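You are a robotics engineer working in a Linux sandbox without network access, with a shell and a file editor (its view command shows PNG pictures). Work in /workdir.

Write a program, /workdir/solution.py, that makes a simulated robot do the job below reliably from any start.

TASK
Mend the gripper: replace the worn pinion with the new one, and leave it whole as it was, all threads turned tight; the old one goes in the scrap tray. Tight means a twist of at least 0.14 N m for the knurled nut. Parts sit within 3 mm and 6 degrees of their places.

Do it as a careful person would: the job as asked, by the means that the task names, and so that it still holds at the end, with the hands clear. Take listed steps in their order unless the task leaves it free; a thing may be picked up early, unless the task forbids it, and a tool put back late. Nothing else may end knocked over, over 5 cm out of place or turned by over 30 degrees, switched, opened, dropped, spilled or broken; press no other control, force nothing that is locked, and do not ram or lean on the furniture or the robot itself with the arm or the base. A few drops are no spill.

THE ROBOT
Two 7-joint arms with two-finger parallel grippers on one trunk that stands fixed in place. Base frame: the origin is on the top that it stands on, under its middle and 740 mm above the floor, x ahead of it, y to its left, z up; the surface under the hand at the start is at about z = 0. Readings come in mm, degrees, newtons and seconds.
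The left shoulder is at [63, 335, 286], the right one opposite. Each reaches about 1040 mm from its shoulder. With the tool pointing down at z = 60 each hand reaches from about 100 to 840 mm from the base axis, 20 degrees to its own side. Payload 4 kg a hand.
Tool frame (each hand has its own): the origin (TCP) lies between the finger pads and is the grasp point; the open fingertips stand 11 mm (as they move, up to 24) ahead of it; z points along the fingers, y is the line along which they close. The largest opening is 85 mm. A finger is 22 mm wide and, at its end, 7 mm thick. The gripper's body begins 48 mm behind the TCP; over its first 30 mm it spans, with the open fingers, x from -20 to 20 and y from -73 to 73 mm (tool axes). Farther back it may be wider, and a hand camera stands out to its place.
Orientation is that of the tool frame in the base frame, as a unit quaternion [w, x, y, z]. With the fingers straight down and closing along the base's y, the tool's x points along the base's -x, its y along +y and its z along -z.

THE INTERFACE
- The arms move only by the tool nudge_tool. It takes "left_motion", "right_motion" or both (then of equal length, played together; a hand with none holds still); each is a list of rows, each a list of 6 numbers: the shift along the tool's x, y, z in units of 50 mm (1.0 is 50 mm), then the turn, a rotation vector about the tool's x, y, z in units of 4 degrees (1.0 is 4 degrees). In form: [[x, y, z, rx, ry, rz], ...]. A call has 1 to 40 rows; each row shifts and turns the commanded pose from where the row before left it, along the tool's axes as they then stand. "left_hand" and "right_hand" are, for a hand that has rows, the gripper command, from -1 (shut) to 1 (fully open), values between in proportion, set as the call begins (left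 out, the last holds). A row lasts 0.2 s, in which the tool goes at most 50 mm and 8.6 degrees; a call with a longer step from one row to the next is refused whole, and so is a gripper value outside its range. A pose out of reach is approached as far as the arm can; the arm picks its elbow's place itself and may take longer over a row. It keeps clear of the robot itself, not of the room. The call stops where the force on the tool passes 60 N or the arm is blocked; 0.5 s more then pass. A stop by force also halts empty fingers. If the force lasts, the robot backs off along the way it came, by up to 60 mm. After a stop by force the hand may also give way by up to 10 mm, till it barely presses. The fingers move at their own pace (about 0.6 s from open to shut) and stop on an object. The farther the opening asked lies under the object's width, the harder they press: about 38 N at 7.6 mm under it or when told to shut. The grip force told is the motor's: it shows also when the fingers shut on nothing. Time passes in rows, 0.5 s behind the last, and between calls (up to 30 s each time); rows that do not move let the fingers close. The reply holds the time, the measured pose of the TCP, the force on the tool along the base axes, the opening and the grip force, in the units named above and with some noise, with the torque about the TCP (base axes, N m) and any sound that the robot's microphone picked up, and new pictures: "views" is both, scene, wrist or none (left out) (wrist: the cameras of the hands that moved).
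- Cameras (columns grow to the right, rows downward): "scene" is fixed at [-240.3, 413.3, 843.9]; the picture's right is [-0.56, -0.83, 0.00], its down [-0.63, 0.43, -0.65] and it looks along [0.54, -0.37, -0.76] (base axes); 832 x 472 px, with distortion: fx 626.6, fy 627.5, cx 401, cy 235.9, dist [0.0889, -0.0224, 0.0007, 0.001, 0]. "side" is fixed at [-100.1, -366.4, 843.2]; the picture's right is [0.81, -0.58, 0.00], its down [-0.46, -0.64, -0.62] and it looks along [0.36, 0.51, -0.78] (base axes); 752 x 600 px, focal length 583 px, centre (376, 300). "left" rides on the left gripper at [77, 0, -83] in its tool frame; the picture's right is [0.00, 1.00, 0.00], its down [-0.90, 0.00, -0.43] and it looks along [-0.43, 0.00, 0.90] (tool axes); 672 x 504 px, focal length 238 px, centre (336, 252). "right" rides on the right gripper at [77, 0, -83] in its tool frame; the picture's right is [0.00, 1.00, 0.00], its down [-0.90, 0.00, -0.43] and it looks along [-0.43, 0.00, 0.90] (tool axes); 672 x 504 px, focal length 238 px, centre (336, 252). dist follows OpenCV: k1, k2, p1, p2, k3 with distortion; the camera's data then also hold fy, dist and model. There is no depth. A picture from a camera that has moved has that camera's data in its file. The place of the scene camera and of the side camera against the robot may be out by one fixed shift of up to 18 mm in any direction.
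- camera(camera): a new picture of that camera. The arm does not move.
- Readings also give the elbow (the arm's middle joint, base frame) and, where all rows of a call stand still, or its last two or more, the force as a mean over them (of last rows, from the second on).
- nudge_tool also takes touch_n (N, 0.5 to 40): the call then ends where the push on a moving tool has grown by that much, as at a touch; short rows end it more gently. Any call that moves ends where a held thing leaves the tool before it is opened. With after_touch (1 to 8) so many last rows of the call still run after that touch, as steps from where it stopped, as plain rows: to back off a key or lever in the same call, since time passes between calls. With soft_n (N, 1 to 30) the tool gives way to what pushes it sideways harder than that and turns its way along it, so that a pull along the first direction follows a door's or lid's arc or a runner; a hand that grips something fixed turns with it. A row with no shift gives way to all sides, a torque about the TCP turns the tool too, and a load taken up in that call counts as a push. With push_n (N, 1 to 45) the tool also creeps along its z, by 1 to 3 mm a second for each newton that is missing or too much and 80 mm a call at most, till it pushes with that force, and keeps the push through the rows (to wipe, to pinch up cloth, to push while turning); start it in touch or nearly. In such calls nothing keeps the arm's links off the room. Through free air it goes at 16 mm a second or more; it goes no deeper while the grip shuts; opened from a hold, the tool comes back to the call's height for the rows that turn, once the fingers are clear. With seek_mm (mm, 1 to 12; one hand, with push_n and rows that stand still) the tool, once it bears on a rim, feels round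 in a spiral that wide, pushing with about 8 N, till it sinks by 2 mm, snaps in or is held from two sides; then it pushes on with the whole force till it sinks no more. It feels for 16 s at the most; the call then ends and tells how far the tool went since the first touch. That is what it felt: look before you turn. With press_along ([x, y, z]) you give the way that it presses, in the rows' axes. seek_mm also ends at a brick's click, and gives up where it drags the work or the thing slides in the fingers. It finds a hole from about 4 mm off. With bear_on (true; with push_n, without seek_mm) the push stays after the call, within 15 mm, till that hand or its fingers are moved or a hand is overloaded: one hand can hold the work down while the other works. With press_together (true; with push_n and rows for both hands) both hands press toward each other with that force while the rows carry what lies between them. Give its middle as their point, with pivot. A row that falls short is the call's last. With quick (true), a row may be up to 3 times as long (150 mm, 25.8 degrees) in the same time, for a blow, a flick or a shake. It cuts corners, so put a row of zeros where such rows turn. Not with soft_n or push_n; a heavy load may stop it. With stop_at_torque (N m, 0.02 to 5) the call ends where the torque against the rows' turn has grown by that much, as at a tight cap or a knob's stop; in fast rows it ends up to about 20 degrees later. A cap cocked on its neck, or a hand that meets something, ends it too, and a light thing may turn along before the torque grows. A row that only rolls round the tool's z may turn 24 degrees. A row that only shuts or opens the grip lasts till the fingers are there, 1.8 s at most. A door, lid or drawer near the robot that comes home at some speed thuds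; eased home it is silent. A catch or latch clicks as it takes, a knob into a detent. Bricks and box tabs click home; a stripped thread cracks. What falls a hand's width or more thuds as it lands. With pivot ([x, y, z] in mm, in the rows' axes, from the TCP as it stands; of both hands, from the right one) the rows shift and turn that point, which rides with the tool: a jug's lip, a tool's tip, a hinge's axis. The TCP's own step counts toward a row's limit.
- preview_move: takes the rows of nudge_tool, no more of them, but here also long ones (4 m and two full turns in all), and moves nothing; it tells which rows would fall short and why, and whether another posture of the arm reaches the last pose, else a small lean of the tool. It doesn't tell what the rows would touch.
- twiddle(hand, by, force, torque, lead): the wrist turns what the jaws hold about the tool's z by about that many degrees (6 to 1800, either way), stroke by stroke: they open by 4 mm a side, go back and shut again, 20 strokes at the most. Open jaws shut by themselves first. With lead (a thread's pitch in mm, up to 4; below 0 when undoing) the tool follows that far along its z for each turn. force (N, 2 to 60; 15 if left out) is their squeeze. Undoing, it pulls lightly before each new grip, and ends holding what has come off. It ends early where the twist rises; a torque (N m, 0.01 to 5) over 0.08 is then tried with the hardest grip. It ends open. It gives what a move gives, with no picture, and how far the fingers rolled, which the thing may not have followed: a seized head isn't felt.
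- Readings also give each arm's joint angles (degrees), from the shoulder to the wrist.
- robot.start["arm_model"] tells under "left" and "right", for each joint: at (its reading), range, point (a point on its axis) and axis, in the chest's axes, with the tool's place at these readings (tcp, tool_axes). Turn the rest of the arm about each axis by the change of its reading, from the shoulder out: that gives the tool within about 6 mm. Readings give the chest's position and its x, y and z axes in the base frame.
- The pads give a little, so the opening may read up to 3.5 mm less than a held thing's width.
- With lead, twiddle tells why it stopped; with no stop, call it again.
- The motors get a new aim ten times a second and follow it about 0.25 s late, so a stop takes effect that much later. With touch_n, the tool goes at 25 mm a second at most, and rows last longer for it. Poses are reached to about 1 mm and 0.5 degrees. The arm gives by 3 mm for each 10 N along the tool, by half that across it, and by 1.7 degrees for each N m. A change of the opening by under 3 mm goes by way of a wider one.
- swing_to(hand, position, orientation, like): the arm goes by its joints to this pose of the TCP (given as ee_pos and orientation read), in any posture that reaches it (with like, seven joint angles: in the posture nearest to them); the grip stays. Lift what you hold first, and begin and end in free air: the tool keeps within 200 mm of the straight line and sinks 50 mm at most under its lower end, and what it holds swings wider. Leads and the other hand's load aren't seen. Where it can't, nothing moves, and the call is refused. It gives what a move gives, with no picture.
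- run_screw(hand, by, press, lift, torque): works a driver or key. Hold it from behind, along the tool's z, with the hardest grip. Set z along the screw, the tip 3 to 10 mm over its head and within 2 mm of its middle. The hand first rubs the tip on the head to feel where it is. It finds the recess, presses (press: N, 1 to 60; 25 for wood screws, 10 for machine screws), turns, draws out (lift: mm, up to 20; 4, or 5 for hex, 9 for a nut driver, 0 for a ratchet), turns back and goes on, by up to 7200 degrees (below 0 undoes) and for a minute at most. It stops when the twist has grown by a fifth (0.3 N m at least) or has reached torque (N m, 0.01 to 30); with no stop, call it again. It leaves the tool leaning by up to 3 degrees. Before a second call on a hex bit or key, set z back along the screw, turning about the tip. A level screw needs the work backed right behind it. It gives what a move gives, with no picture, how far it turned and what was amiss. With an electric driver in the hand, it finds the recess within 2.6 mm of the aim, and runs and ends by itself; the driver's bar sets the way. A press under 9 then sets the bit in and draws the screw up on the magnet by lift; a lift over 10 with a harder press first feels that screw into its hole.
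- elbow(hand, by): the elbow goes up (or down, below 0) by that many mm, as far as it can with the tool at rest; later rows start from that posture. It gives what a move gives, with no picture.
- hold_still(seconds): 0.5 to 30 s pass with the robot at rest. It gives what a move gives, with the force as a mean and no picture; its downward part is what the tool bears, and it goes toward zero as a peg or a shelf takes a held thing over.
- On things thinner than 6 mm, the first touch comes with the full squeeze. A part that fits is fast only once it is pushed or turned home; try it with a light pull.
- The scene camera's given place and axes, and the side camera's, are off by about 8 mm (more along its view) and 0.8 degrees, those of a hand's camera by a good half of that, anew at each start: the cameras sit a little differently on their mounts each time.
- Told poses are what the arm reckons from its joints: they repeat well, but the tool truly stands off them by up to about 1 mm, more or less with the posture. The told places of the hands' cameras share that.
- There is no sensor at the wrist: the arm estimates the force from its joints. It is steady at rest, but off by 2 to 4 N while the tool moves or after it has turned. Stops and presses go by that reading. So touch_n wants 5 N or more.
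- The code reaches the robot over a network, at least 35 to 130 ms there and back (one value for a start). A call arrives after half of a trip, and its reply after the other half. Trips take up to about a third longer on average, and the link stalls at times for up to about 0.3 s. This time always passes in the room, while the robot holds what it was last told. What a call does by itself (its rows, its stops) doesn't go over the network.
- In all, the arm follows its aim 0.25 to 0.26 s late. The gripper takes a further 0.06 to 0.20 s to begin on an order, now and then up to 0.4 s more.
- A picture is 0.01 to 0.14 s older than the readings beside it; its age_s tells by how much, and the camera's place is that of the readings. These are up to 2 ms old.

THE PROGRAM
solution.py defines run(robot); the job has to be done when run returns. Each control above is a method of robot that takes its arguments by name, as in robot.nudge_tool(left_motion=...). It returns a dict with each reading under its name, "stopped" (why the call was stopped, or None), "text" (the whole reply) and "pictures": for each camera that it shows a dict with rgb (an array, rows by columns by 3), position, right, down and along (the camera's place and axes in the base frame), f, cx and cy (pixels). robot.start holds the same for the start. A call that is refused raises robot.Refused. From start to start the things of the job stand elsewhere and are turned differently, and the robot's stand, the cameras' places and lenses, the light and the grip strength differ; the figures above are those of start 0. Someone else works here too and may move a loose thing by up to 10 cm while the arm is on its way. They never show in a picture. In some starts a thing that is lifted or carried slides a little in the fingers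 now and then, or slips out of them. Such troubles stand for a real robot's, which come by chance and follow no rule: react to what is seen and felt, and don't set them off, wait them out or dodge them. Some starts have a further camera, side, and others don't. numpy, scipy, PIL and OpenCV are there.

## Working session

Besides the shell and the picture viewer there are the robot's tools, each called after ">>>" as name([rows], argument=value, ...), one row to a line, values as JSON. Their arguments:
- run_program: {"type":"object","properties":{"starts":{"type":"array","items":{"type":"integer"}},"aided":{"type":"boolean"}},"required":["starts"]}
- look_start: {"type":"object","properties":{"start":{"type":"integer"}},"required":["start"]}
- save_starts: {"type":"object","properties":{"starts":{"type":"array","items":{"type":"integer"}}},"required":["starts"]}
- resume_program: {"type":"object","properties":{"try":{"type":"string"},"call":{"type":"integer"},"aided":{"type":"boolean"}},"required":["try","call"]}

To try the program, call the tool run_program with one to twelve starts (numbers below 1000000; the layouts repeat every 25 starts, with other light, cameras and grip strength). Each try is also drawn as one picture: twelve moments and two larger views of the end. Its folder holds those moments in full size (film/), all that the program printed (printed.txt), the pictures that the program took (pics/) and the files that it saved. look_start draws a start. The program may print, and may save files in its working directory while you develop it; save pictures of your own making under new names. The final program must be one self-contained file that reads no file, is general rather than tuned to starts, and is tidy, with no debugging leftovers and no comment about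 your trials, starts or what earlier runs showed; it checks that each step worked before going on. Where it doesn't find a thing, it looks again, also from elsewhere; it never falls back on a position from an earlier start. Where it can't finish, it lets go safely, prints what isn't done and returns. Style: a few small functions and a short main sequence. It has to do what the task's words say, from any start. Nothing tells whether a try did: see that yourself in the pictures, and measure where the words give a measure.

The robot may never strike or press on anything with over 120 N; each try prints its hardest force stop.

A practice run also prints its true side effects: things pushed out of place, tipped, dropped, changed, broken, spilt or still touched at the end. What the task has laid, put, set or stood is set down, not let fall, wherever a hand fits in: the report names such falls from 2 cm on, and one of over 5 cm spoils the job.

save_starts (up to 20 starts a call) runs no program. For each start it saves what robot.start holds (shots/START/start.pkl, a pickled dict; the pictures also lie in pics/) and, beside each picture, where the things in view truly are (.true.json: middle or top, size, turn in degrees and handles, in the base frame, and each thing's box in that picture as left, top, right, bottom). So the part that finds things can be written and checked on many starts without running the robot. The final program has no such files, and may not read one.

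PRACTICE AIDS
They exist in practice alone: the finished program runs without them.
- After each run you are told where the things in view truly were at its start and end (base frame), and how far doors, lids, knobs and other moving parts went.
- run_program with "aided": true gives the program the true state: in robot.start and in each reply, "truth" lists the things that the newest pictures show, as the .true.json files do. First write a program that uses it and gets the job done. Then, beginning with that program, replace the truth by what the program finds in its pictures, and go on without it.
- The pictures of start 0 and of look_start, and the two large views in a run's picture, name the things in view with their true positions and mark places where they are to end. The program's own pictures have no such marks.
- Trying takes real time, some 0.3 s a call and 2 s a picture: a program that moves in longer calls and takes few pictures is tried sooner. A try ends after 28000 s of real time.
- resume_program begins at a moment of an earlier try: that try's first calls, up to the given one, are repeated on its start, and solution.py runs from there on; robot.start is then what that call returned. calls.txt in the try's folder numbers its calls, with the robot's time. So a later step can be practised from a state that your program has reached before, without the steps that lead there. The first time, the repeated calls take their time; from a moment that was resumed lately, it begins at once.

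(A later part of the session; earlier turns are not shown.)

```bash
cd /workdir && cat src/c_motion.py src/d_parts.py
```

```text
# ---------------------------------------------------------------- hands
# A pose is (x, y, z, yaw, pitch, roll). With all angles at 0 the fingers point down and close
# along y, and the camera stands toward -x. A positive pitch leans the wrist away from the camera.

FINGERTIP = 23.0  # ahead of the TCP
CAMERA = np.array([77.0, 0.0, -83.0])  # in the tool frame
WRIST = 309.5  # behind the TCP
REACH = (258.0, 712.0)  # of the wrist from the shoulder
ROLL_RANGE = 125.0  # of the last joint, to either side


def pose_at(point, yaw, pitch=0.0):
    return np.array([*point, yaw, pitch, 0.0], float)


def raised(pose, by):
    return pose + [0, 0, by, 0, 0, 0]


def tool_axes(poses):
    return Rotation.from_euler("ZYX", np.asarray(poses)[..., 3:], degrees=True).as_matrix() * [-1, 1, -1]


def rows_between(a, b, step=35.0, spin=8.0):
    """Rows of nudge_tool for a straight move from pose a to pose b."""
    change = b - a
    if np.allclose(np.delete(change, 3), 0) and np.allclose(a[4:], 0):
        spin = max(spin, 23.0)
    count = int(np.ceil(max(np.linalg.norm(change[:3]) / step, np.abs(change[3:]).sum() / spin, 1)))
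    poses = a + np.outer(np.arange(count + 1) / count, change)
    axes = tool_axes(poses)
    shifts = np.einsum("nij,ni->nj", axes[:-1], np.diff(np.round(poses[:, :3] - a[:3], 1), axis=0))
    turns = Rotation.from_matrix(axes[:-1].mT @ axes[1:]).as_rotvec(degrees=True)
    return np.hstack([shifts / 50, turns / 4]).tolist()


class Hand:
    """One arm with its gripper and camera. `aim` is the commanded pose."""

    def __init__(self, robot, side):
        self.robot, self.side, self.reply = robot, side, robot.start
        self.outward = 1 if side == "left" else -1
        chest = np.array(robot.start["chest position"])
        self.base, self.shoulder = chest + np.array(robot.start["arm_model"][side]["point"][:2])
        self.mount = np.zeros(6)
        self.calibrated = False
        self.aim = self.pose()

    def read(self, name):
        return np.array(self.reply[f"{self.side}_{name}"])

    def pose(self):
        axes = Rotation.from_quat(np.roll(self.read("orientation"), -1)).as_matrix() * [-1, 1, -1]
        return self.unwound(np.r_[self.read("ee_pos"), Rotation.from_matrix(axes).as_euler("ZYX", degrees=True)])

    def easy_yaw(self, point):
        """The yaw at which the last joint is in the middle of its range."""
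        return bearing_of(np.asarray(point)[:3] - self.base) - 180

    def unwound(self, pose):
        easy = self.easy_yaw(pose)
        return np.r_[pose[:3], easy + wrap(pose[3] - easy), pose[4:]]

    def within_reach(self, pose):
        stretch = np.linalg.norm(pose[:3] - WRIST * tool_axes(pose)[:, 2] - self.shoulder)
        return REACH[0] < stretch < REACH[1] and abs(wrap(pose[3] - self.easy_yaw(pose))) <= ROLL_RANGE

    def can_follow(self, path):
        rows = [row for a, b in itertools.pairwise([self.aim, *path]) if not np.allclose(a, b)
                for row in rows_between(a, b, 400, 60)] or [STILL]
        return "fall short" not in self.robot.preview_move(**{f"{self.side}_motion": rows})["text"]

    def play(self, rows, gap=None, **options):
        """Run the rows; returns why they were stopped, or None."""
        if gap is not None:
            options[f"{self.side}_hand"] = float(np.clip(gap / 42.5 - 1, -1, 1))
        self.reply = self.robot.nudge_tool(**{f"{self.side}_motion": rows}, **options)
        stopped = self.reply["stopped"]
        if stopped:
            self.aim = self.pose()
        if stopped and "left the tool" in stopped:
            raise Mishap("it slipped out of the fingers")
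        return stopped

    def move(self, path, gap=None, step=35.0):
        """Go through free air along these poses, pausing where the way up or down meets the way across."""
        rows, upright = [], None
        for a, b in itertools.pairwise([self.aim, *path]):
            if not np.allclose(a, b):
                if rows and upright != (apart(a, b) < 1):
                    rows.append(STILL)
                rows += rows_between(a, b, step)
                upright = apart(a, b) < 1
        rows.append(STILL)
        stopped = any(self.play(rows[first:first + 40], gap) for first in range(0, len(rows), 40))
        if not stopped:
            self.aim = path[-1]
            self.settle(within=3)
        if stopped or np.abs(self.pose() - self.aim).max() > 5:
            self.aim = self.pose()
            raise Mishap(f"the {self.side} hand did not get where it was sent")

    def settle(self, within=0.35):
        """Make up for what the arm falls a little short of its aim."""
        if within < np.abs(self.pose() - self.aim).max() < 20:
            self.play(rows_between(self.pose(), self.aim) + [STILL])

    def feel_to(self, z, step=2.0, force=6.0):
        """Move straight up or down to z, or till the hand meets something; returns the height reached."""
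        goal = raised(self.aim, z - self.aim[2])
        stopped = self.play(rows_between(self.aim, goal, max(step, abs(z - self.aim[2]) / 39)), touch_n=force)
        reached = self.read("ee_pos")[2]
        self.aim = raised(goal, reached - z) if stopped else goal
        return reached

    def set_gap(self, gap):
        self.play([STILL], gap)
        return float(self.read("finger_gap"))

    def look(self):
        return View(self.robot.camera(camera=self.side)["pictures"][self.side], self.mount, self.read("finger_gap"))

    def raise_elbow(self):
        """The elbow wanders round the line from shoulder to wrist; bring it back to the top."""
        line = self.aim[:3] - WRIST * tool_axes(self.aim)[:, 2] - self.shoulder
        arm, top = (np.cross(line, np.cross(vector, line)) / (line @ line) for vector in (self.read("elbow") - self.shoulder, UP))
        top *= np.linalg.norm(arm) / np.linalg.norm(top)
        if angle_between(arm, top) > 20 + 0.3 * abs(self.aim[3] - self.easy_yaw(self.aim)):
            self.reply = self.robot.elbow(hand=self.side, by=float(top[2] - arm[2]))

    def is_flipped(self):
        """Whether a lean has bent the wrist through to its other side, where it cannot roll as planned."""
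        twist, bend = self.read("joint angles")[4:6]
        return abs(twist) > 100 or bend < 0

    def swing_home(self):
        """From whatever posture, go high up to the arm's own side with the elbow up and the wrist unwound."""
        self.move([raised(self.aim, max(0, 350 - self.aim[2]))])
        home = self.home()
        azimuth = -self.outward * (home[3] + 180)
        quaternion = np.roll(Rotation.from_matrix(tool_axes(home)).as_quat(), 1)
        self.reply = self.robot.swing_to(hand=self.side, position=home[:3].tolist(), orientation=quaternion.tolist(),
                                         like=[float(azimuth), 0, 0, 95, 0, 85, 0])
        self.aim = self.pose() if self.reply["stopped"] else home

    def home(self):
        point = at_height(self.base + [270, 130 * self.outward, 0], 360)
        return pose_at(point, self.easy_yaw(point))


# ---------------------------------------------------------------- the parts

@dataclass
class Kind:
    shape: Shape
    colours: tuple
    hold: float  # how far the fingertips reach down over it
    seat: float  # height of its top when fitted
    lead: float  # how far it slides on to get there
    rests: tuple  # the tilts at which it can lie on a flat surface
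    proof: float = 0.55  # how well pictures of a fallen one must fit
    period: float = 0.0  # turn after which it fits again; 0 if it is round
    slant: float = 60.0  # of the hand against the studs: the fingers pass studs and jaws, and do not twist it as they close

    def bottom(self, fit):
        return fit.carry(self.shape.hull)[:, 2].min()

    @property
    def width(self):
        return 2 * self.shape.prisms[0][0]

    @property
    def height(self):
        return -self.shape.hull[:, 2].min()

    @property
    def radius(self):
        return max(apart(self.shape.hull, [0, 0]).max(), 14.0)

    @property
    def area(self):
        return max(np.pi * r * r + 2 * r * (x1 - x0) for r, x0, x1, *_ in self.shape.prisms)


STUD = 37.0  # from the axle
JAW = 38.3  # from the axle to the middle of a jaw's tip
TRAY = (130, 100, 16)
THREAD = 6.0  # turns, of 1 mm each, from tight till a nut is free
STROKE = 220.0  # how far the wrist turns a nut with one grip
TIGHTENING = 0.27  # N m; 0.14 counts as tight
NUT_SHAPE = Shape([(10.9, 0, 0, -12, 0), (6.9, 0, 0, -30, -12)], [(10.6, 0, 0, 0)])
BRIDGE_RIMS = [(14.8, 0, 0, -1), (17, -30, 30, -12), (17, -30, 30, -18), (3.6, -STUD, -STUD, -12), (3.6, STUD, STUD, -12)]
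BRIDGE_SHAPE = Shape([(14.8, 0, 0, -12, -1), (17, -30, 30, -18, -12)], BRIDGE_RIMS)
BEARING_SHAPE = Shape([(11, 0, 0, -7, 0)], [(radius, 0, 0, z) for radius in (5.4, 8.7, 10.8) for z in (0, -7)])
PINION_SHAPE = Shape([(7.9, 0, 0, -12, -0.8), (13.5, 0, 0, -22, -12)],
                     [(7.9, 0, 0, -0.8), (3.6, 0, 0, -0.8), (3.6, 0, 0, -22)])
LID_SHAPE = Shape(BRIDGE_SHAPE.prisms + [(10.6, x, x, 6, 18) for x in (-STUD, STUD)],  # the bridge with its nuts
                  BRIDGE_RIMS[:2] + [(10.6, x, x, 18) for x in (-STUD, STUD)])
NUT = Kind(NUT_SHAPE, ("grey",), hold=15, seat=88, lead=10, rests=(0, 78, 90, 180))
BRIDGE = Kind(BRIDGE_SHAPE, ("blue",), hold=9.5, seat=70, lead=15, rests=(0, 90, 101), period=180)
BEARING = Kind(BEARING_SHAPE, ("seal", "grey"), hold=5.5, seat=55, lead=8, rests=(0, 90))
WORN_PINION = Kind(PINION_SHAPE, ("brown",), hold=9, seat=48, lead=30, rests=(0, 90, 116, 180), proof=0.33, slant=52.5)
NEW_PINION = replace(WORN_PINION, colours=("gold",), period=30)
HOUSING_BLOCKS = [  # half length along the studs, half length along the racks, least distance from the axle, top
    (55, 85, 0, 8), (14, 78, 0, 20), (46, 56, 0, 24), (29, 56, 0, 36),  # foot plate, clamps, body, racks
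    (44, 7, 30, 52), (4, 4, 0, 56), (40, 3, 34, 68), (8, 48, 36, 78)]  # posts, axle, studs, jaws


@dataclass
class Handle:
    width: float  # between the fingers once it is gripped
    span: float  # what the open fingers have to pass
    core: np.ndarray  # points that the fingers should cover
    yaws: np.ndarray


@dataclass
class Piece:
    name: str
    kind: Kind
    stud: int = 0  # which stud it goes on; 0 for the axle
    fit: Fit = None  # where it was last known to be
    seated: bool = False
    misses: list = field(default_factory=list)  # grasps that did not get it

    @property
    def hull(self):
        return self.fit.carry(self.kind.shape.hull)

    @property
    def middle(self):
        return self.fit.carry(-UP * self.kind.height / 2)

    def handles(self):
        """Ways to grip it: across its uppermost round part, or end to end."""
        kind, fit = self.kind, self.fit
        sine, cosine, way = np.sin(np.radians(fit.tilt)), np.cos(np.radians(fit.tilt)), bearing_of(fit.axes[:, 2])
        rounds = [(radius, ends) for radius, x0, x1, *ends in kind.shape.prisms if x0 == x1]
        radius, ends = max(rounds, key=lambda part: sine * part[0] + max(cosine * z for z in part[1]))
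        yaws = YAWS
        if sine > 0.17:
            yaws = way + np.array([0, 30, 150, 180, 210, 330])
        elif kind.period:
            yaws = np.concatenate([fit.yaw + side * kind.slant + np.arange(0, 360, kind.period) for side in (-1, 1)])
        yield Handle(2 * radius, 2 * radius, fit.carry(np.outer(np.linspace(*ends, 7), UP)), yaws)
        if sine > 0.8:
            along = (self.hull - self.middle) @ heading(way)
            core = self.middle + heading(way) * (along.max() + along.min()) / 2
            yield Handle(kind.height, np.ptp(along), core[None], way + np.array([90, 270]))


def tumbled(kind, middle, axes, tilts):
    """Poses, tilted every way, in which a piece may lie with its middle at this point, or as near as the mat allows."""
    turns = [axes @ turn(tilt * heading(way)) for tilt in tilts
             for way in np.linspace(0, 360, max(1, 2 * round(8 * np.sin(np.radians(tilt)))), endpoint=False)]
    fits = [Fit(middle + turned[:, 2] * kind.height / 2, turned) for turned in turns]
    return [Fit(fit.place - UP * min(kind.bottom(fit), 0), fit.axes) for fit in fits]


def tooth_yaw(views, place):
    """The direction of one of the twelve teeth of an upright new pinion."""
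    angles = np.arange(0, 360, 2.5)
    ring = place - 12 * UP + np.array([[r * heading(a) for a in angles] for r in (10.5, 11.5, 12.5)])
    gold = sum(view.sample(view.rgb[..., 0] - view.rgb[..., 2], ring).sum(axis=0) for view in views)
    return np.angle(gold @ np.exp(12j * np.radians(angles)), deg=True) / 12


# ---------------------------------------------------------------- the bench from above

class Ground:
    """A map of where the mat lies bare, and of how high the things on it may be."""
    CELL, CORNER, CELLS = 2.0, np.array([-160.0, -560.0]), (390, 620)
    CLUTTER, TALL, FAR = 32.0, 275.0, 440.0

    def __init__(self):
        self.points = np.dstack([np.indices(self.CELLS).transpose(1, 2, 0) * self.CELL + self.CORNER, np.zeros(self.CELLS)])
        self.bare = np.zeros(self.CELLS, bool)
        self.floor = np.zeros(self.CELLS, bool)  # where the mat or the tray has ever shown

    def learn(self, view):
        pixels, eye = view.project(self.points), view.camera()[0]
        plain = (apart(self.points, eye) < 0.3 * eye[2]) & (pixels.imag > 2) & (pixels.imag < 170)
        mat = ndimage.binary_opening(view.things(["mat"]))
        self.bare = (sample(mat, pixels) > 0.5) | (self.bare & ~plain)
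        self.floor |= sample(mat | view.things(["red"]), pixels) > 0.5

    def cell(self, points):
        index = np.clip(np.round((np.asarray(points)[..., :2] - self.CORNER) / self.CELL), 0, np.array(self.CELLS) - 1)
        return tuple(np.moveaxis(index.astype(int), -1, 0))

    def bare_round(self, point, radius):
        """The share of a circle round the point that runs over bare mat."""
        return self.bare[self.cell(point + radius * np.array([heading(yaw) for yaw in YAWS]))].mean()

    def off_limits(self):
        """Wide stretches without mat: the leaflet, what lies beyond the mat and what has not been seen."""
        covered = cv2.morphologyEx(np.uint8(~self.bare), cv2.MORPH_CLOSE, np.ones((5, 5)))
        wide = cv2.morphologyEx(covered, cv2.MORPH_OPEN, np.ones((81, 81)))
        wide = cv2.dilate(wide, np.ones((35, 35))) & cv2.morphologyEx(covered, cv2.MORPH_OPEN, np.ones((21, 21)))
        return (wide > 0) | (self.points[..., 0] > self.FAR)

    def heights(self):
        """What is off limits ahead is taken to slope up as the leaflet does, and to end in a wall."""
        rows, off_limits = np.arange(self.CELLS[0])[:, None], self.off_limits()
        depth = (rows - np.maximum.accumulate(np.where(off_limits & (self.points[..., 0] > 0), 0, rows))) * self.CELL
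        depth = ndimage.maximum_filter(depth, (1, 25)) * off_limits
        covered = cv2.morphologyEx(np.uint8(~self.bare), cv2.MORPH_OPEN, np.ones((3, 3)))
        heights = np.maximum(np.minimum(2.5 * depth, self.TALL), covered * self.CLUTTER)
        heights[self.points[..., 0] > self.FAR + 110] = 900
        return heights

    def patches(self, view, colour, z, area):
        """Patches of a colour at this height, each with the doubt that it is a thing of this area alone on the mat."""
        mask = view.sample(view.things([colour]), self.points + z * UP) > 0.5
        labels, _ = ndimage.label(ndimage.binary_closing(mask, iterations=2))
        misfits = np.abs(np.log(np.bincount(labels.ravel()) * self.CELL ** 2 / area))
        off_limits, found = self.off_limits(), []
        for label in np.flatnonzero(misfits[1:] < 1.8) + 1:
            points = self.points[labels == label]
            middle = points.mean(axis=0)
            if not off_limits[self.cell(middle)]:
                doubt = 100 * (1 - self.bare_round(middle, apart(points, middle).max() + 14) + max(0, misfits[label] - 0.6))
                along = np.linalg.svd(points - middle, full_matrices=False)[2][0]
                found.append((doubt, Fit(at_height(middle, z), turn(UP * bearing_of(along)))))
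        return found


def hand_points(gap):
    """Points on the outside of the two fingers, and of the rest of the hand, in the tool frame."""
    fingers = [(x, side * (gap / 2 + out), FINGERTIP - back) for side in (-1, 1) for x in np.linspace(-11, 11, 4)
               for back in (0, 11, 22, 33) for out in (0, 8 + 0.35 * back)]
    knuckles = [(x, y * min(gap / 2 + 20 + 0.45 * back, 73), -back) for back in (20, 35, 50, 62)
                for x in np.array([-1, 1]) * min(0.5 * back + 2, 22) for y in (-1, -0.65, -0.3, 0.3, 0.65, 1)]
    body = [45 * heading(angle) - back * UP for angle in range(0, 360, 30) for back in (75, 92, 110, 130, 160, 200, 250, 310)]
    camera = [(x, y, -65) for x in (55, 78, 102) for y in (-30, -10, 10, 30)]
    return np.array(fingers, float), np.array(knuckles + body + camera, float)
```

```bash
cd /workdir && cat src/e_bench.py
```

```text
# ---------------------------------------------------------------- getting about

PITCHES = (0, -10, 10, -20, 20, -30, 30, 40, 50, 58)
PITCH_RANGE = (-32.0, 60.0)  # beyond it, the camera or the hand's body comes too near the mat
STEADY = 11.0  # the tilt from which a piece still settles upright
PLAY = 11.0  # how much wider than a loose piece the fingers open
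LOOK_GAP = 70.0
TRUNK_FOOT = 115.0  # height of the trunk's foot with its bracket
LOOKOUTS = [  # hand, x, y, turn of the wrist, pitch
    ("right", 300, -170, 0, 0), ("right", 250, 30, 0, 0), ("right", 230, 230, 0, 20), ("right", 220, -100, -80, 0),
    ("right", 200, 130, 0, -15), ("right", 350, 100, 0, 0), ("right", 330, -300, 0, 0),
    ("left", 330, 440, 0, 0), ("left", 300, 200, 0, 0), ("left", 180, 60, 0, 0)]


class Bench:
    """The two hands, and what is known of the things in front of them."""

    def __init__(self, robot):
        self.robot = robot
        self.hands = {side: Hand(robot, side) for side in ("right", "left")}
        self.hand = self.hands["right"]
        self.ground = Ground()
        self.views = []  # the last few pictures
        self.housing = None  # its x runs through the studs, its y along the racks
        self.upset = False  # whether a mishap may have shifted the racks
        self.pieces = []
        self.load = None  # the piece in the hand
        self.grip = None  # its pose in the tool frame
        self.width = 0.0  # and its width between the fingers

    def lookalikes(self, piece):
        """The middles of other pieces that share its shape or a colour with it."""
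        return [other.middle for other in self.pieces if other is not piece and other.fit and
                (other.kind.shape is piece.kind.shape or set(other.kind.colours) & set(piece.kind.colours))]

    def look(self):
        view = self.hand.look()
        fixed = np.maximum(self.heights() * (self.relief() > 0), 18 * ndimage.maximum_filter(~self.ground.floor, 5))
        fixed = ndimage.maximum_filter(self.with_arms(fixed), 4)
        hits = [fixed[self.ground.cell(points)] > points[..., 2] for points in view.points_at(np.r_[1:120:8, 120:240:20])]
        view.backdrop = cv2.resize(np.uint8(np.any(hits, axis=0)), view.own.shape[::-1]) > 0
        self.views = self.views[-3:] + [view]
        return view

    def look_out(self, side, x, y, roll, pitch):
        """Add a picture from high up to the map; returns it in a list that is empty if the hand cannot get there."""
        self.use(self.hands[side])
        if not self.travel(pose_at((x, y, 325), self.hand.easy_yaw((x, y, 0)) + roll, pitch), LOOK_GAP):
            return []
        self.ground.learn(self.look())
        return self.views[-1:]

    def relief(self):
        """How high the housing and the trunk's foot with its bracket stand on each cell of the map."""
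        points, heights = self.ground.points, np.zeros(Ground.CELLS)
        if self.housing is not None:
            x, y, _ = np.abs((points - self.housing.place) @ self.housing.axes).transpose(2, 0, 1)
            for half_x, half_y, inner, top in HOUSING_BLOCKS:
                heights[(x < half_x) & (y < half_y) & (np.hypot(x, y) >= inner)] = top
        heights[(apart(points, [0, 0]) < 54) | ((points[..., 0] < 78) & (abs(points[..., 1]) < 30))] = TRUNK_FOOT
        return heights

    def heights(self, without=None):
        """How high anything may stand on each cell of the map."""
        points, heights, relief = self.ground.points, self.ground.heights(), self.relief()
        if without is not None and without.fit is not None:
            heights[(apart(points, without.middle) < without.kind.radius + 14) & (heights <= Ground.CLUTTER)] = 0
        heights = np.where(relief > 0, relief, heights)
        for piece in self.pieces:
            if piece.fit is not None and piece is not without and piece is not self.load:
                under = apart(points, piece.middle) < piece.kind.radius
                heights[under] = np.maximum(heights[under], piece.hull[:, 2].max())
        return ndimage.maximum_filter(heights, 3)

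    def with_arms(self, heights):
        bases = np.any([apart(self.ground.points, hand.base) < 54 for hand in self.hands.values()], axis=0)
        return np.where(bases, 400, heights)

    def standing_at(self, points, heights):
        """How high things stand at these points, of which the low ones pass under the trunk's bracket."""
        found = heights[self.ground.cell(points)]
        return np.where((found >= TRUNK_FOOT) & (points[..., 2] < 45) & (abs(apart(points, [0, 0]) - 74) < 20), 0, found)

    def beside_trunk(self, pose, gap):
        """The pose, drawn away from the trunk till the fingers can rise past its bracket."""
        fingers, trunk = hand_points(gap)[0] @ tool_axes(pose).T, ndimage.maximum_filter(self.relief(), 7) == TRUNK_FOOT
        while pose[2] < TRUNK_FOOT and trunk[self.ground.cell(pose[:3] + fingers)].any():
            pose = pose + np.r_[4 * heading(bearing_of(pose)), 0, 0, 0]
        return pose

    def way_up(self, gap):
        """The hand's pose or, if the robot itself is in the way above it, a free pose beside it from which it can rise."""
        start = self.beside_trunk(self.hand.aim, gap)
        asides = start + np.array([[*size * heading(way), twist, 0, 0]
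                                   for size in (25, 50) for twist in (0, -20, 20) for way in YAWS[::3]])
        free = np.hstack(self.overlaps(asides, gap, self.heights(without=self.load))).max(axis=1) < 0
        for pose in [start, *asides[free]] if start[2] < 150 else ():
            if self.hand.can_follow([pose, raised(pose, 80)]):
                return pose
        return start

    def overlaps(self, poses, gap, heights):
        """For each pose, how far the fingers with their load, and the rest of the hand, dip into what is there."""
        fingers, rest = hand_points(gap)
        if self.load:
            fingers = np.vstack([fingers, self.grip.carry(self.load.kind.shape.hull)])
        places = [poses[:, None, :3] + points @ tool_axes(poses).mT for points in (fingers, rest)]
        return [self.standing_at(points, heights) - points[..., 2] for points in places]

    def path_over(self, stops, gap, heights):
        """Poses along straight legs through the stops, each raised above what stands on or near the way."""
        legs = []
        for a, b in itertools.pairwise(stops):
            count = np.clip(np.ceil(max(apart(a, b) / 34, np.abs(b - a)[3:].sum() / 15.8)), 1, 32 // (len(stops) - 1))
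            legs.append(np.linspace(a, b, 3 * int(count), endpoint=False))
        poses = np.vstack([*legs, stops[-1]])
        needed = poses[:, 2] + np.hstack(self.overlaps(poses, gap, heights)).max(axis=1) + 12
        z = np.maximum(poses[:, 2], ndimage.maximum_filter1d(needed, 9))
        poses[:, 2] = np.minimum(np.maximum.accumulate(z), np.maximum.accumulate(z[::-1])[::-1])
        return [*poses[::3], stops[-1]]

    def travel(self, goal, gap=None, hover=0.0):
        """Go over whatever is in the way to `hover` above the goal; False if the arm cannot."""
        hand, heights = self.hand, np.maximum(self.heights(), Ground.CLUTTER - 6)
        if hand.is_flipped() and not self.load:
            hand.swing_home()
        goal = hand.unwound(goal)
        width = gap or hand.read("finger_gap")
        start, end = self.way_up(width), self.beside_trunk(raised(goal, hover), width)
        middle = (start + end) / 2
        detours = [[], [(260, np.clip(middle[1], -120, 180), middle[2])], [(230, 50, 250)]]
        stops = [[start, *(pose_at(point, hand.easy_yaw(point)) for point in detour), end] for detour in detours]
        paths = [[start, *self.path_over(way, width, heights), raised(goal, hover)] for way in stops]
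        for path in sorted(paths, key=lambda path: np.abs(np.diff([hand.aim, *path], axis=0)).sum()):
            if hand.can_follow(path + [goal]):
                hand.move(path, gap)
                hand.raise_elbow()
                if hover:
                    hand.settle()
                return True
        return False

    def ranked(self, hand, poses, gap, costs=0.0, target=None):
        """Those of the poses that the hand can take, the easiest first."""
        poses = np.array(poses).reshape(-1, 6)
        fingers, rest = self.overlaps(poses, gap, self.with_arms(self.heights(without=target)))
        strains = [0.02 * abs(wrap(pose[3] - hand.easy_yaw(pose))) + 0.5 * abs(pose[4]) for pose in poses]
        costs = costs + 1.6 * np.maximum(fingers, 0).mean(axis=1) + 0.1 * np.maximum(rest.max(axis=1) + 40, 0) + strains
        clear = (fingers.max(axis=1) <= Ground.CLUTTER + 1) & (rest.max(axis=1) < -5)
        return [poses[index] for index in np.argsort(costs) if clear[index] and hand.within_reach(poses[index])]

    def reach(self, poses, gap=None, hover=0.0, **preferences):
        """Bring the hand to `hover` above the easiest of these poses; returns that pose, or None."""
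        poses = self.ranked(self.hand, poses, gap or self.hand.read("finger_gap"), **preferences)
        for index in np.unique(np.geomspace(1, len(poses), 24).astype(int)) - 1 if poses else ():
            if self.travel(poses[index], gap, hover):
                return self.hand.unwound(poses[index])
        return None

    def hands_for(self, point):
        """The hands in the order in which they suit for taking something there; the right one is preferred."""
        poses = np.array([pose_at(at_height(point, max(point[2], 45)), yaw, pitch) for yaw in YAWS for pitch in PITCHES])
        poses[:, :3] -= FINGERTIP * tool_axes(poses)[:, :, 2]
        leans = {hand: min([abs(pose[4]) for pose in self.ranked(hand, poses, 30)], default=99) for hand in self.hands.values()}
        return sorted(leans, key=lambda hand: leans[hand] - 15 * (hand.side == "right") - 10 * (hand is self.hand))

    def use(self, hand):
        """Work with this hand from now on; the other one gets out of its way."""
        if hand is not self.hand:
            if not self.travel(self.hand.home()):
                raise Trouble("an arm cannot get out of the other one's way")
            self.hand = hand
            if not hand.calibrated and all(piece.seated for piece in self.pieces if piece.kind is NUT):
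                calibrate(self, self.housing)


# ---------------------------------------------------------------- finding things

def survey(bench):
    """Bring both arms into a known posture, map the bench and measure where the housing stands."""
    waiting = [bench.hands["left"], bench.hands["right"]]
    for hand in waiting * 2:
        with contextlib.suppress(bench.robot.Refused):
            if hand in waiting:
                hand.swing_home()
                waiting.remove(hand)
    if waiting:
        raise Trouble("the arms cannot be brought into their working posture")
    views = []
    for lookout in [lookout for lookout in LOOKOUTS if lookout[0] == "right"]:
        views += bench.look_out(*lookout)
        guesses = [(doubt + 0.3 * apart(guess.place, view.camera()[0]), guess) for view in views if len(views) >= 3
                   for doubt, guess in bench.ground.patches(view, "blue", BRIDGE.seat - 8, BRIDGE.area)]
        for _, guess in sorted(guesses, key=lambda pair: pair[0])[:2]:
            bench.housing = calibrate(bench, guess)
            if bench.housing:
                bench.ground, bench.views = Ground(), views
                for view in views:
                    bench.ground.learn(view)
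                return
    raise Trouble("the gripper to be mended was not found")


def calibrate(bench, guess):
    """Look at the bridge and its nuts from all round, to learn how the camera sits; returns the housing's pose or None."""
    hand, shots = bench.hand, []
    marks = np.array([(-STUD, 0, 18), (STUD, 0, 18), (0, 0, -1)])
    rings = [Shape([], [(radius, 0, 0, 0)]) for radius in (10.6, 10.6, 14.8)]
    lid = Fit(at_height(guess.place, BRIDGE.seat), guess.axes)
    for back, aside, z, roll in [(20, 0, 240, 0), (40, 45, 175, 55), (0, 0, 135, 110), (50, -25, 135, 45),
                                 (0, 0, 135, -10), (30, -45, 175, -60), (0, 0, 135, -110), (40, 0, 135, -70)]:
        yaw = hand.easy_yaw(lid.place) + roll
        pose = pose_at(at_height(lid.place, z) + turn(UP * yaw) @ [back, aside, 0], yaw)
        if not hand.within_reach(pose) or not bench.travel(pose, 85):
            continue
        view = hand.look()
        seen = fit_shape(LID_SHAPE, [view], [lid], (20, 20, 15), (0, 0, 7), blurs=(4, 1.5, 0))
        note("lid", seen.place, seen.yaw, seen.match)
        if seen.match > 0.25:
            fits = [fit_shape(ring, [view], [Fit(mark, np.eye(3))], (1.5, 1.5, 0), blurs=(0,), batches=1)
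                    for ring, mark in zip(rings, seen.carry(marks))]
            shots.append((view, view.project(np.array([fit.place for fit in fits]))))
            lid = Fit(at_height(seen.place, BRIDGE.seat), seen.axes) if len(shots) == 1 else lid
        elif not shots:
            break

    def errors(unknown):
        hand.mount[:] = unknown[:6]
        points = Fit(at_height(unknown[6:8], BRIDGE.seat), turn(UP * unknown[8])).carry(marks)
        misses = np.concatenate([view.project(points) - pixels for view, pixels in shots])
        return np.r_[misses.real, misses.imag, unknown[:3] / 20, unknown[3:6] / 2]

    if len(shots) >= 4:
        best = optimize.least_squares(errors, np.r_[np.zeros(6), lid.place[:2], lid.yaw], loss="soft_l1", f_scale=0.5).x
        note("calibration", best, np.median(np.abs(errors(best))), np.abs(errors(best)).max())
        if np.median(np.abs(errors(best))) < 0.7:
            hand.calibrated = True
            return Fit(at_height(best[6:8], 0), turn(UP * best[8]))
    hand.mount[:] = 0
    return None


def look_at(bench, point, views):
    """Add a close picture of the point to these views, from a side that differs from theirs."""
    offsets = np.array([(0, 0, 55), (55, 0, 70), (30, 70, 70), (30, -70, 70)])  # of the point in the tool frame
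    poses = np.array([pose_at(point, yaw, pitch) for _ in offsets for yaw in YAWS for pitch in (0, -15, 15, 30)])
    axes, offsets, heights = tool_axes(poses), np.repeat(offsets, len(poses) // len(offsets), axis=0), bench.heights()
    poses[:, :3] -= np.einsum("nij,nj->ni", axes, offsets)
    poses[:, 2] += np.clip(bench.overlaps(poses, LOOK_GAP, heights)[0].max(axis=1) + 14, 0, 80)
    rays = poses[:, :3] + axes @ CAMERA - point
    sight = point + np.linspace(0.2, 1, 17)[:, None, None] * rays
    hidden = (ndimage.maximum_filter(heights, 7)[bench.ground.cell(sight)] > np.maximum(sight[..., 2], Ground.CLUTTER)).any(axis=0)
    costs = 25 * hidden + 0.04 * apart(offsets, [0, 0]) + 0.3 * np.maximum(angle_between(rays, UP) - 32, 0)
    for view in views:
        costs += 0.4 * np.maximum(48 - angle_between(rays, view.camera()[0] - point), 0)
    if bench.reach(poses, LOOK_GAP, costs=costs) is not None:
        views.append(bench.look())


def fit_fallen(kind, views, middle, axes):
    """The pose of a piece that lies flat in one of its ways or, if that fits clearly better, leans on something."""
    fits, masks = [], [view.things(kind.colours) for view in views]

    def merit(fit):
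        return fit.match + 0.5 * kind.shape.likeness(fit, views, masks) + 0.04 * min(kind.bottom(fit) + 2, 0)

    for tilts, lean in ((kind.rests, 0), (np.arange(0, max(45, *kind.rests) + 1, 22.5), 13)):
        fit = fit_shape(kind.shape, views, tumbled(kind, middle, axes, tilts), (7, 7, 8), (lean, lean, 13), (3, 1.5), 2, merit)
        for size in (6, 2):
            refined = fit_shape(kind.shape, views, [fit] * 3, (size,) * 3, np.array([lean, lean, 13]) * size / 6, (1.5, 1), 3, merit)
            fit = max(fit, refined, key=merit)
        fits.append(fit)
        note("fallen", fit.place, fit.axes[:, 2], fit.match, merit(fit))
    fit = fits[int(merit(fits[1]) > merit(fits[0]) + 0.03)]
    return Fit(fit.place, fit.axes if fit.tilt > 7 else turn(UP * fit.yaw), fit.match, kind.proof - merit(fit))


def measure(bench, piece, guess, views):
    """Look closely at a place, adding the pictures to these views; returns the pose of the piece there, or None."""
    kind, colours, upright = piece.kind, piece.kind.colours, turn(UP * guess.yaw)
    twist = (0, 0, 12 * (kind is BRIDGE))
    bench.use(bench.hands_for(guess.place)[0])
    for _ in range(2):
        look_at(bench, guess.place, views)
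    if len(views) < 2:
        return None
    fit = fit_shape(kind.shape, views, [guess], (9, 9, 9), twist)
    note("upright", piece.name, fit.place, fit.tilt, fit.match)
    if fit.match > 0.38 and fit.tilt < 1:
        return fit
    for _ in range(2):
        if sum(view.shows(colours, guess.place) for view in views) == 1:  # something hides it from one side
            look_at(bench, guess.place, views)
    views[:] = [view for view in views if view.shows(colours, guess.place)]
    spots = at_height(guess.place, 0) + np.mgrid[-30:31:2.5, -30:31:2.5, 3:100:2.5].reshape(3, -1).T
    spots = spots[spots[:, 2] < ndimage.maximum_filter(bench.relief(), 15)[bench.ground.cell(spots)] + kind.radius + 18]
    for middle in bench.lookalikes(piece):
        spots = spots[apart(spots, middle) > 16]
    blob = blob_among(spots, views, colours, kind.radius) if len(views) >= 2 else None
    if blob is None:
        return None
    fit = fit_shape(kind.shape, views, [Fit(blob + UP * kind.height / 2, upright)], (7, 7, 15), twist, batches=10)
    if fit.match > 0.38:
        return fit
    look_at(bench, blob, views)
    return fit_fallen(kind, views, blob, upright)


def sightings(bench, piece, view):
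    """Patches of the piece's colours on the mat or on the housing, each with the doubt that it is the piece."""
    kind, relief, lookalikes = piece.kind, bench.relief(), bench.lookalikes(piece)
    for colour, level in itertools.product(kind.colours, (0, 45)):
        for doubt, patch in bench.ground.patches(view, colour, level + 0.7 * kind.height, kind.area):
            fit = Fit(at_height(patch.place, level + kind.height), patch.axes)
            if any(view.in_line(patch.place, other) for other in lookalikes):
                continue
            if not level:
                yield doubt, fit
            elif 20 < relief[bench.ground.cell(fit.place)] < TRUNK_FOOT:
                yield 0.5 * doubt, fit


def guesses_for(bench, piece):
    """Places where the piece may be: where it last was, then where its colour shows from ever more lookouts."""
    last, found = piece.fit, []
    near = (last or bench.housing).place
    lookouts = sorted(LOOKOUTS, key=lambda lookout: apart(lookout[1:3], near) + 400 * (lookout[0] == "left"))
    tried = [near] if last else []
    if last:
        yield last
    for patience, lookout in zip(itertools.count(125, 5), [None, *lookouts, "again"]):
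        if lookout == "again":
            patience, tried = 250, []
        for view in bench.views if lookout in (None, "again") else bench.look_out(*lookout):
            found += [(doubt + (min(apart(guess.place, near), 200) * 0.4 if last else 0), guess)
                      for doubt, guess in sightings(bench, piece, view)]
        heights = bench.with_arms(bench.heights(without=piece))
        for doubt, guess in sorted(found, key=lambda pair: pair[0]):
            new = all(apart(guess.place, place) > 18 for place in tried)
            if doubt < patience and new and bench.standing_at(guess.place, heights) < TRUNK_FOOT:
                note("guess", piece.name, guess.place, doubt)
                tried.append(guess.place)
                yield guess


def is_plausible(bench, piece, fit, views):
    """Whether this pose rests on the mat or the housing and is not a lookalike's; a bearing must show its red seal."""
    hull, middle = fit.carry(piece.kind.shape.hull), fit.carry(-UP * piece.kind.height / 2)
    borne = -5 < piece.kind.bottom(fit) < (100 if bench.relief()[bench.ground.cell(hull)].any() else 10)
    alone = all(apart(middle, other) > 12 for other in bench.lookalikes(piece))
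    return borne and alone and (piece.kind is not BEARING or any(view.shows(["seal"], middle, 0.015) for view in views))


def locate(bench, piece):
    """Find a piece and measure its pose; if no pose is beyond doubt, take the best that comes near."""
    fits = []
    for guess in itertools.islice(guesses_for(bench, piece), 16):
        views = []
        fit = measure(bench, piece, guess, views)
        note("locate", piece.name, guess.place, (fit or guess).place, (fit or guess).yaw, (fit or guess).tilt, fit and (round(fit.match, 2), round(fit.doubt, 2)), truth_of(bench, piece, fit or guess))
        if fit and fit.doubt < 0.15 and is_plausible(bench, piece, fit, views):
            if piece.kind is NEW_PINION and fit.tilt < 1:
                fit.axes = turn(UP * tooth_yaw(views, fit.place))
            fits.append(fit)
            if fit.doubt <= 0:
                break
    if not fits:
        raise Trouble(f"the {piece.name} was not found")
    piece.fit = min(fits, key=lambda fit: fit.doubt)
    bottom = piece.kind.bottom(piece.fit)
    piece.fit.place[2] -= bottom if abs(bottom) < 2 else 0  # it lies on the mat


def seen_at(bench, piece, fit, within):
    """Whether a new picture shows the piece upright within so many millimetres of this pose."""
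    seen = fit_shape(piece.kind.shape, [bench.look()], [fit], (within + 2, within + 2, 0), (0, 0, 3), batches=2)
    note("seen_at", piece.name, fit.place, seen.place - fit.place, seen.match, truth_of(bench, piece, fit))
    return seen.match > 0.25 and apart(seen.place, fit.place) < within


def find_tray(bench):
    for lookout in sorted(LOOKOUTS, key=lambda lookout: (lookout[0] == "left", lookout[2] > 0, -lookout[2])):
        for view in bench.look_out(*lookout):
            for doubt, patch in sorted(bench.ground.patches(view, "red", TRAY[2] / 2, TRAY[0] * TRAY[1]), key=lambda pair: pair[0]):
                note("tray", patch.place, patch.yaw, doubt)
                if doubt < 60:
                    return patch
    raise Trouble("the scrap tray was not found")
```

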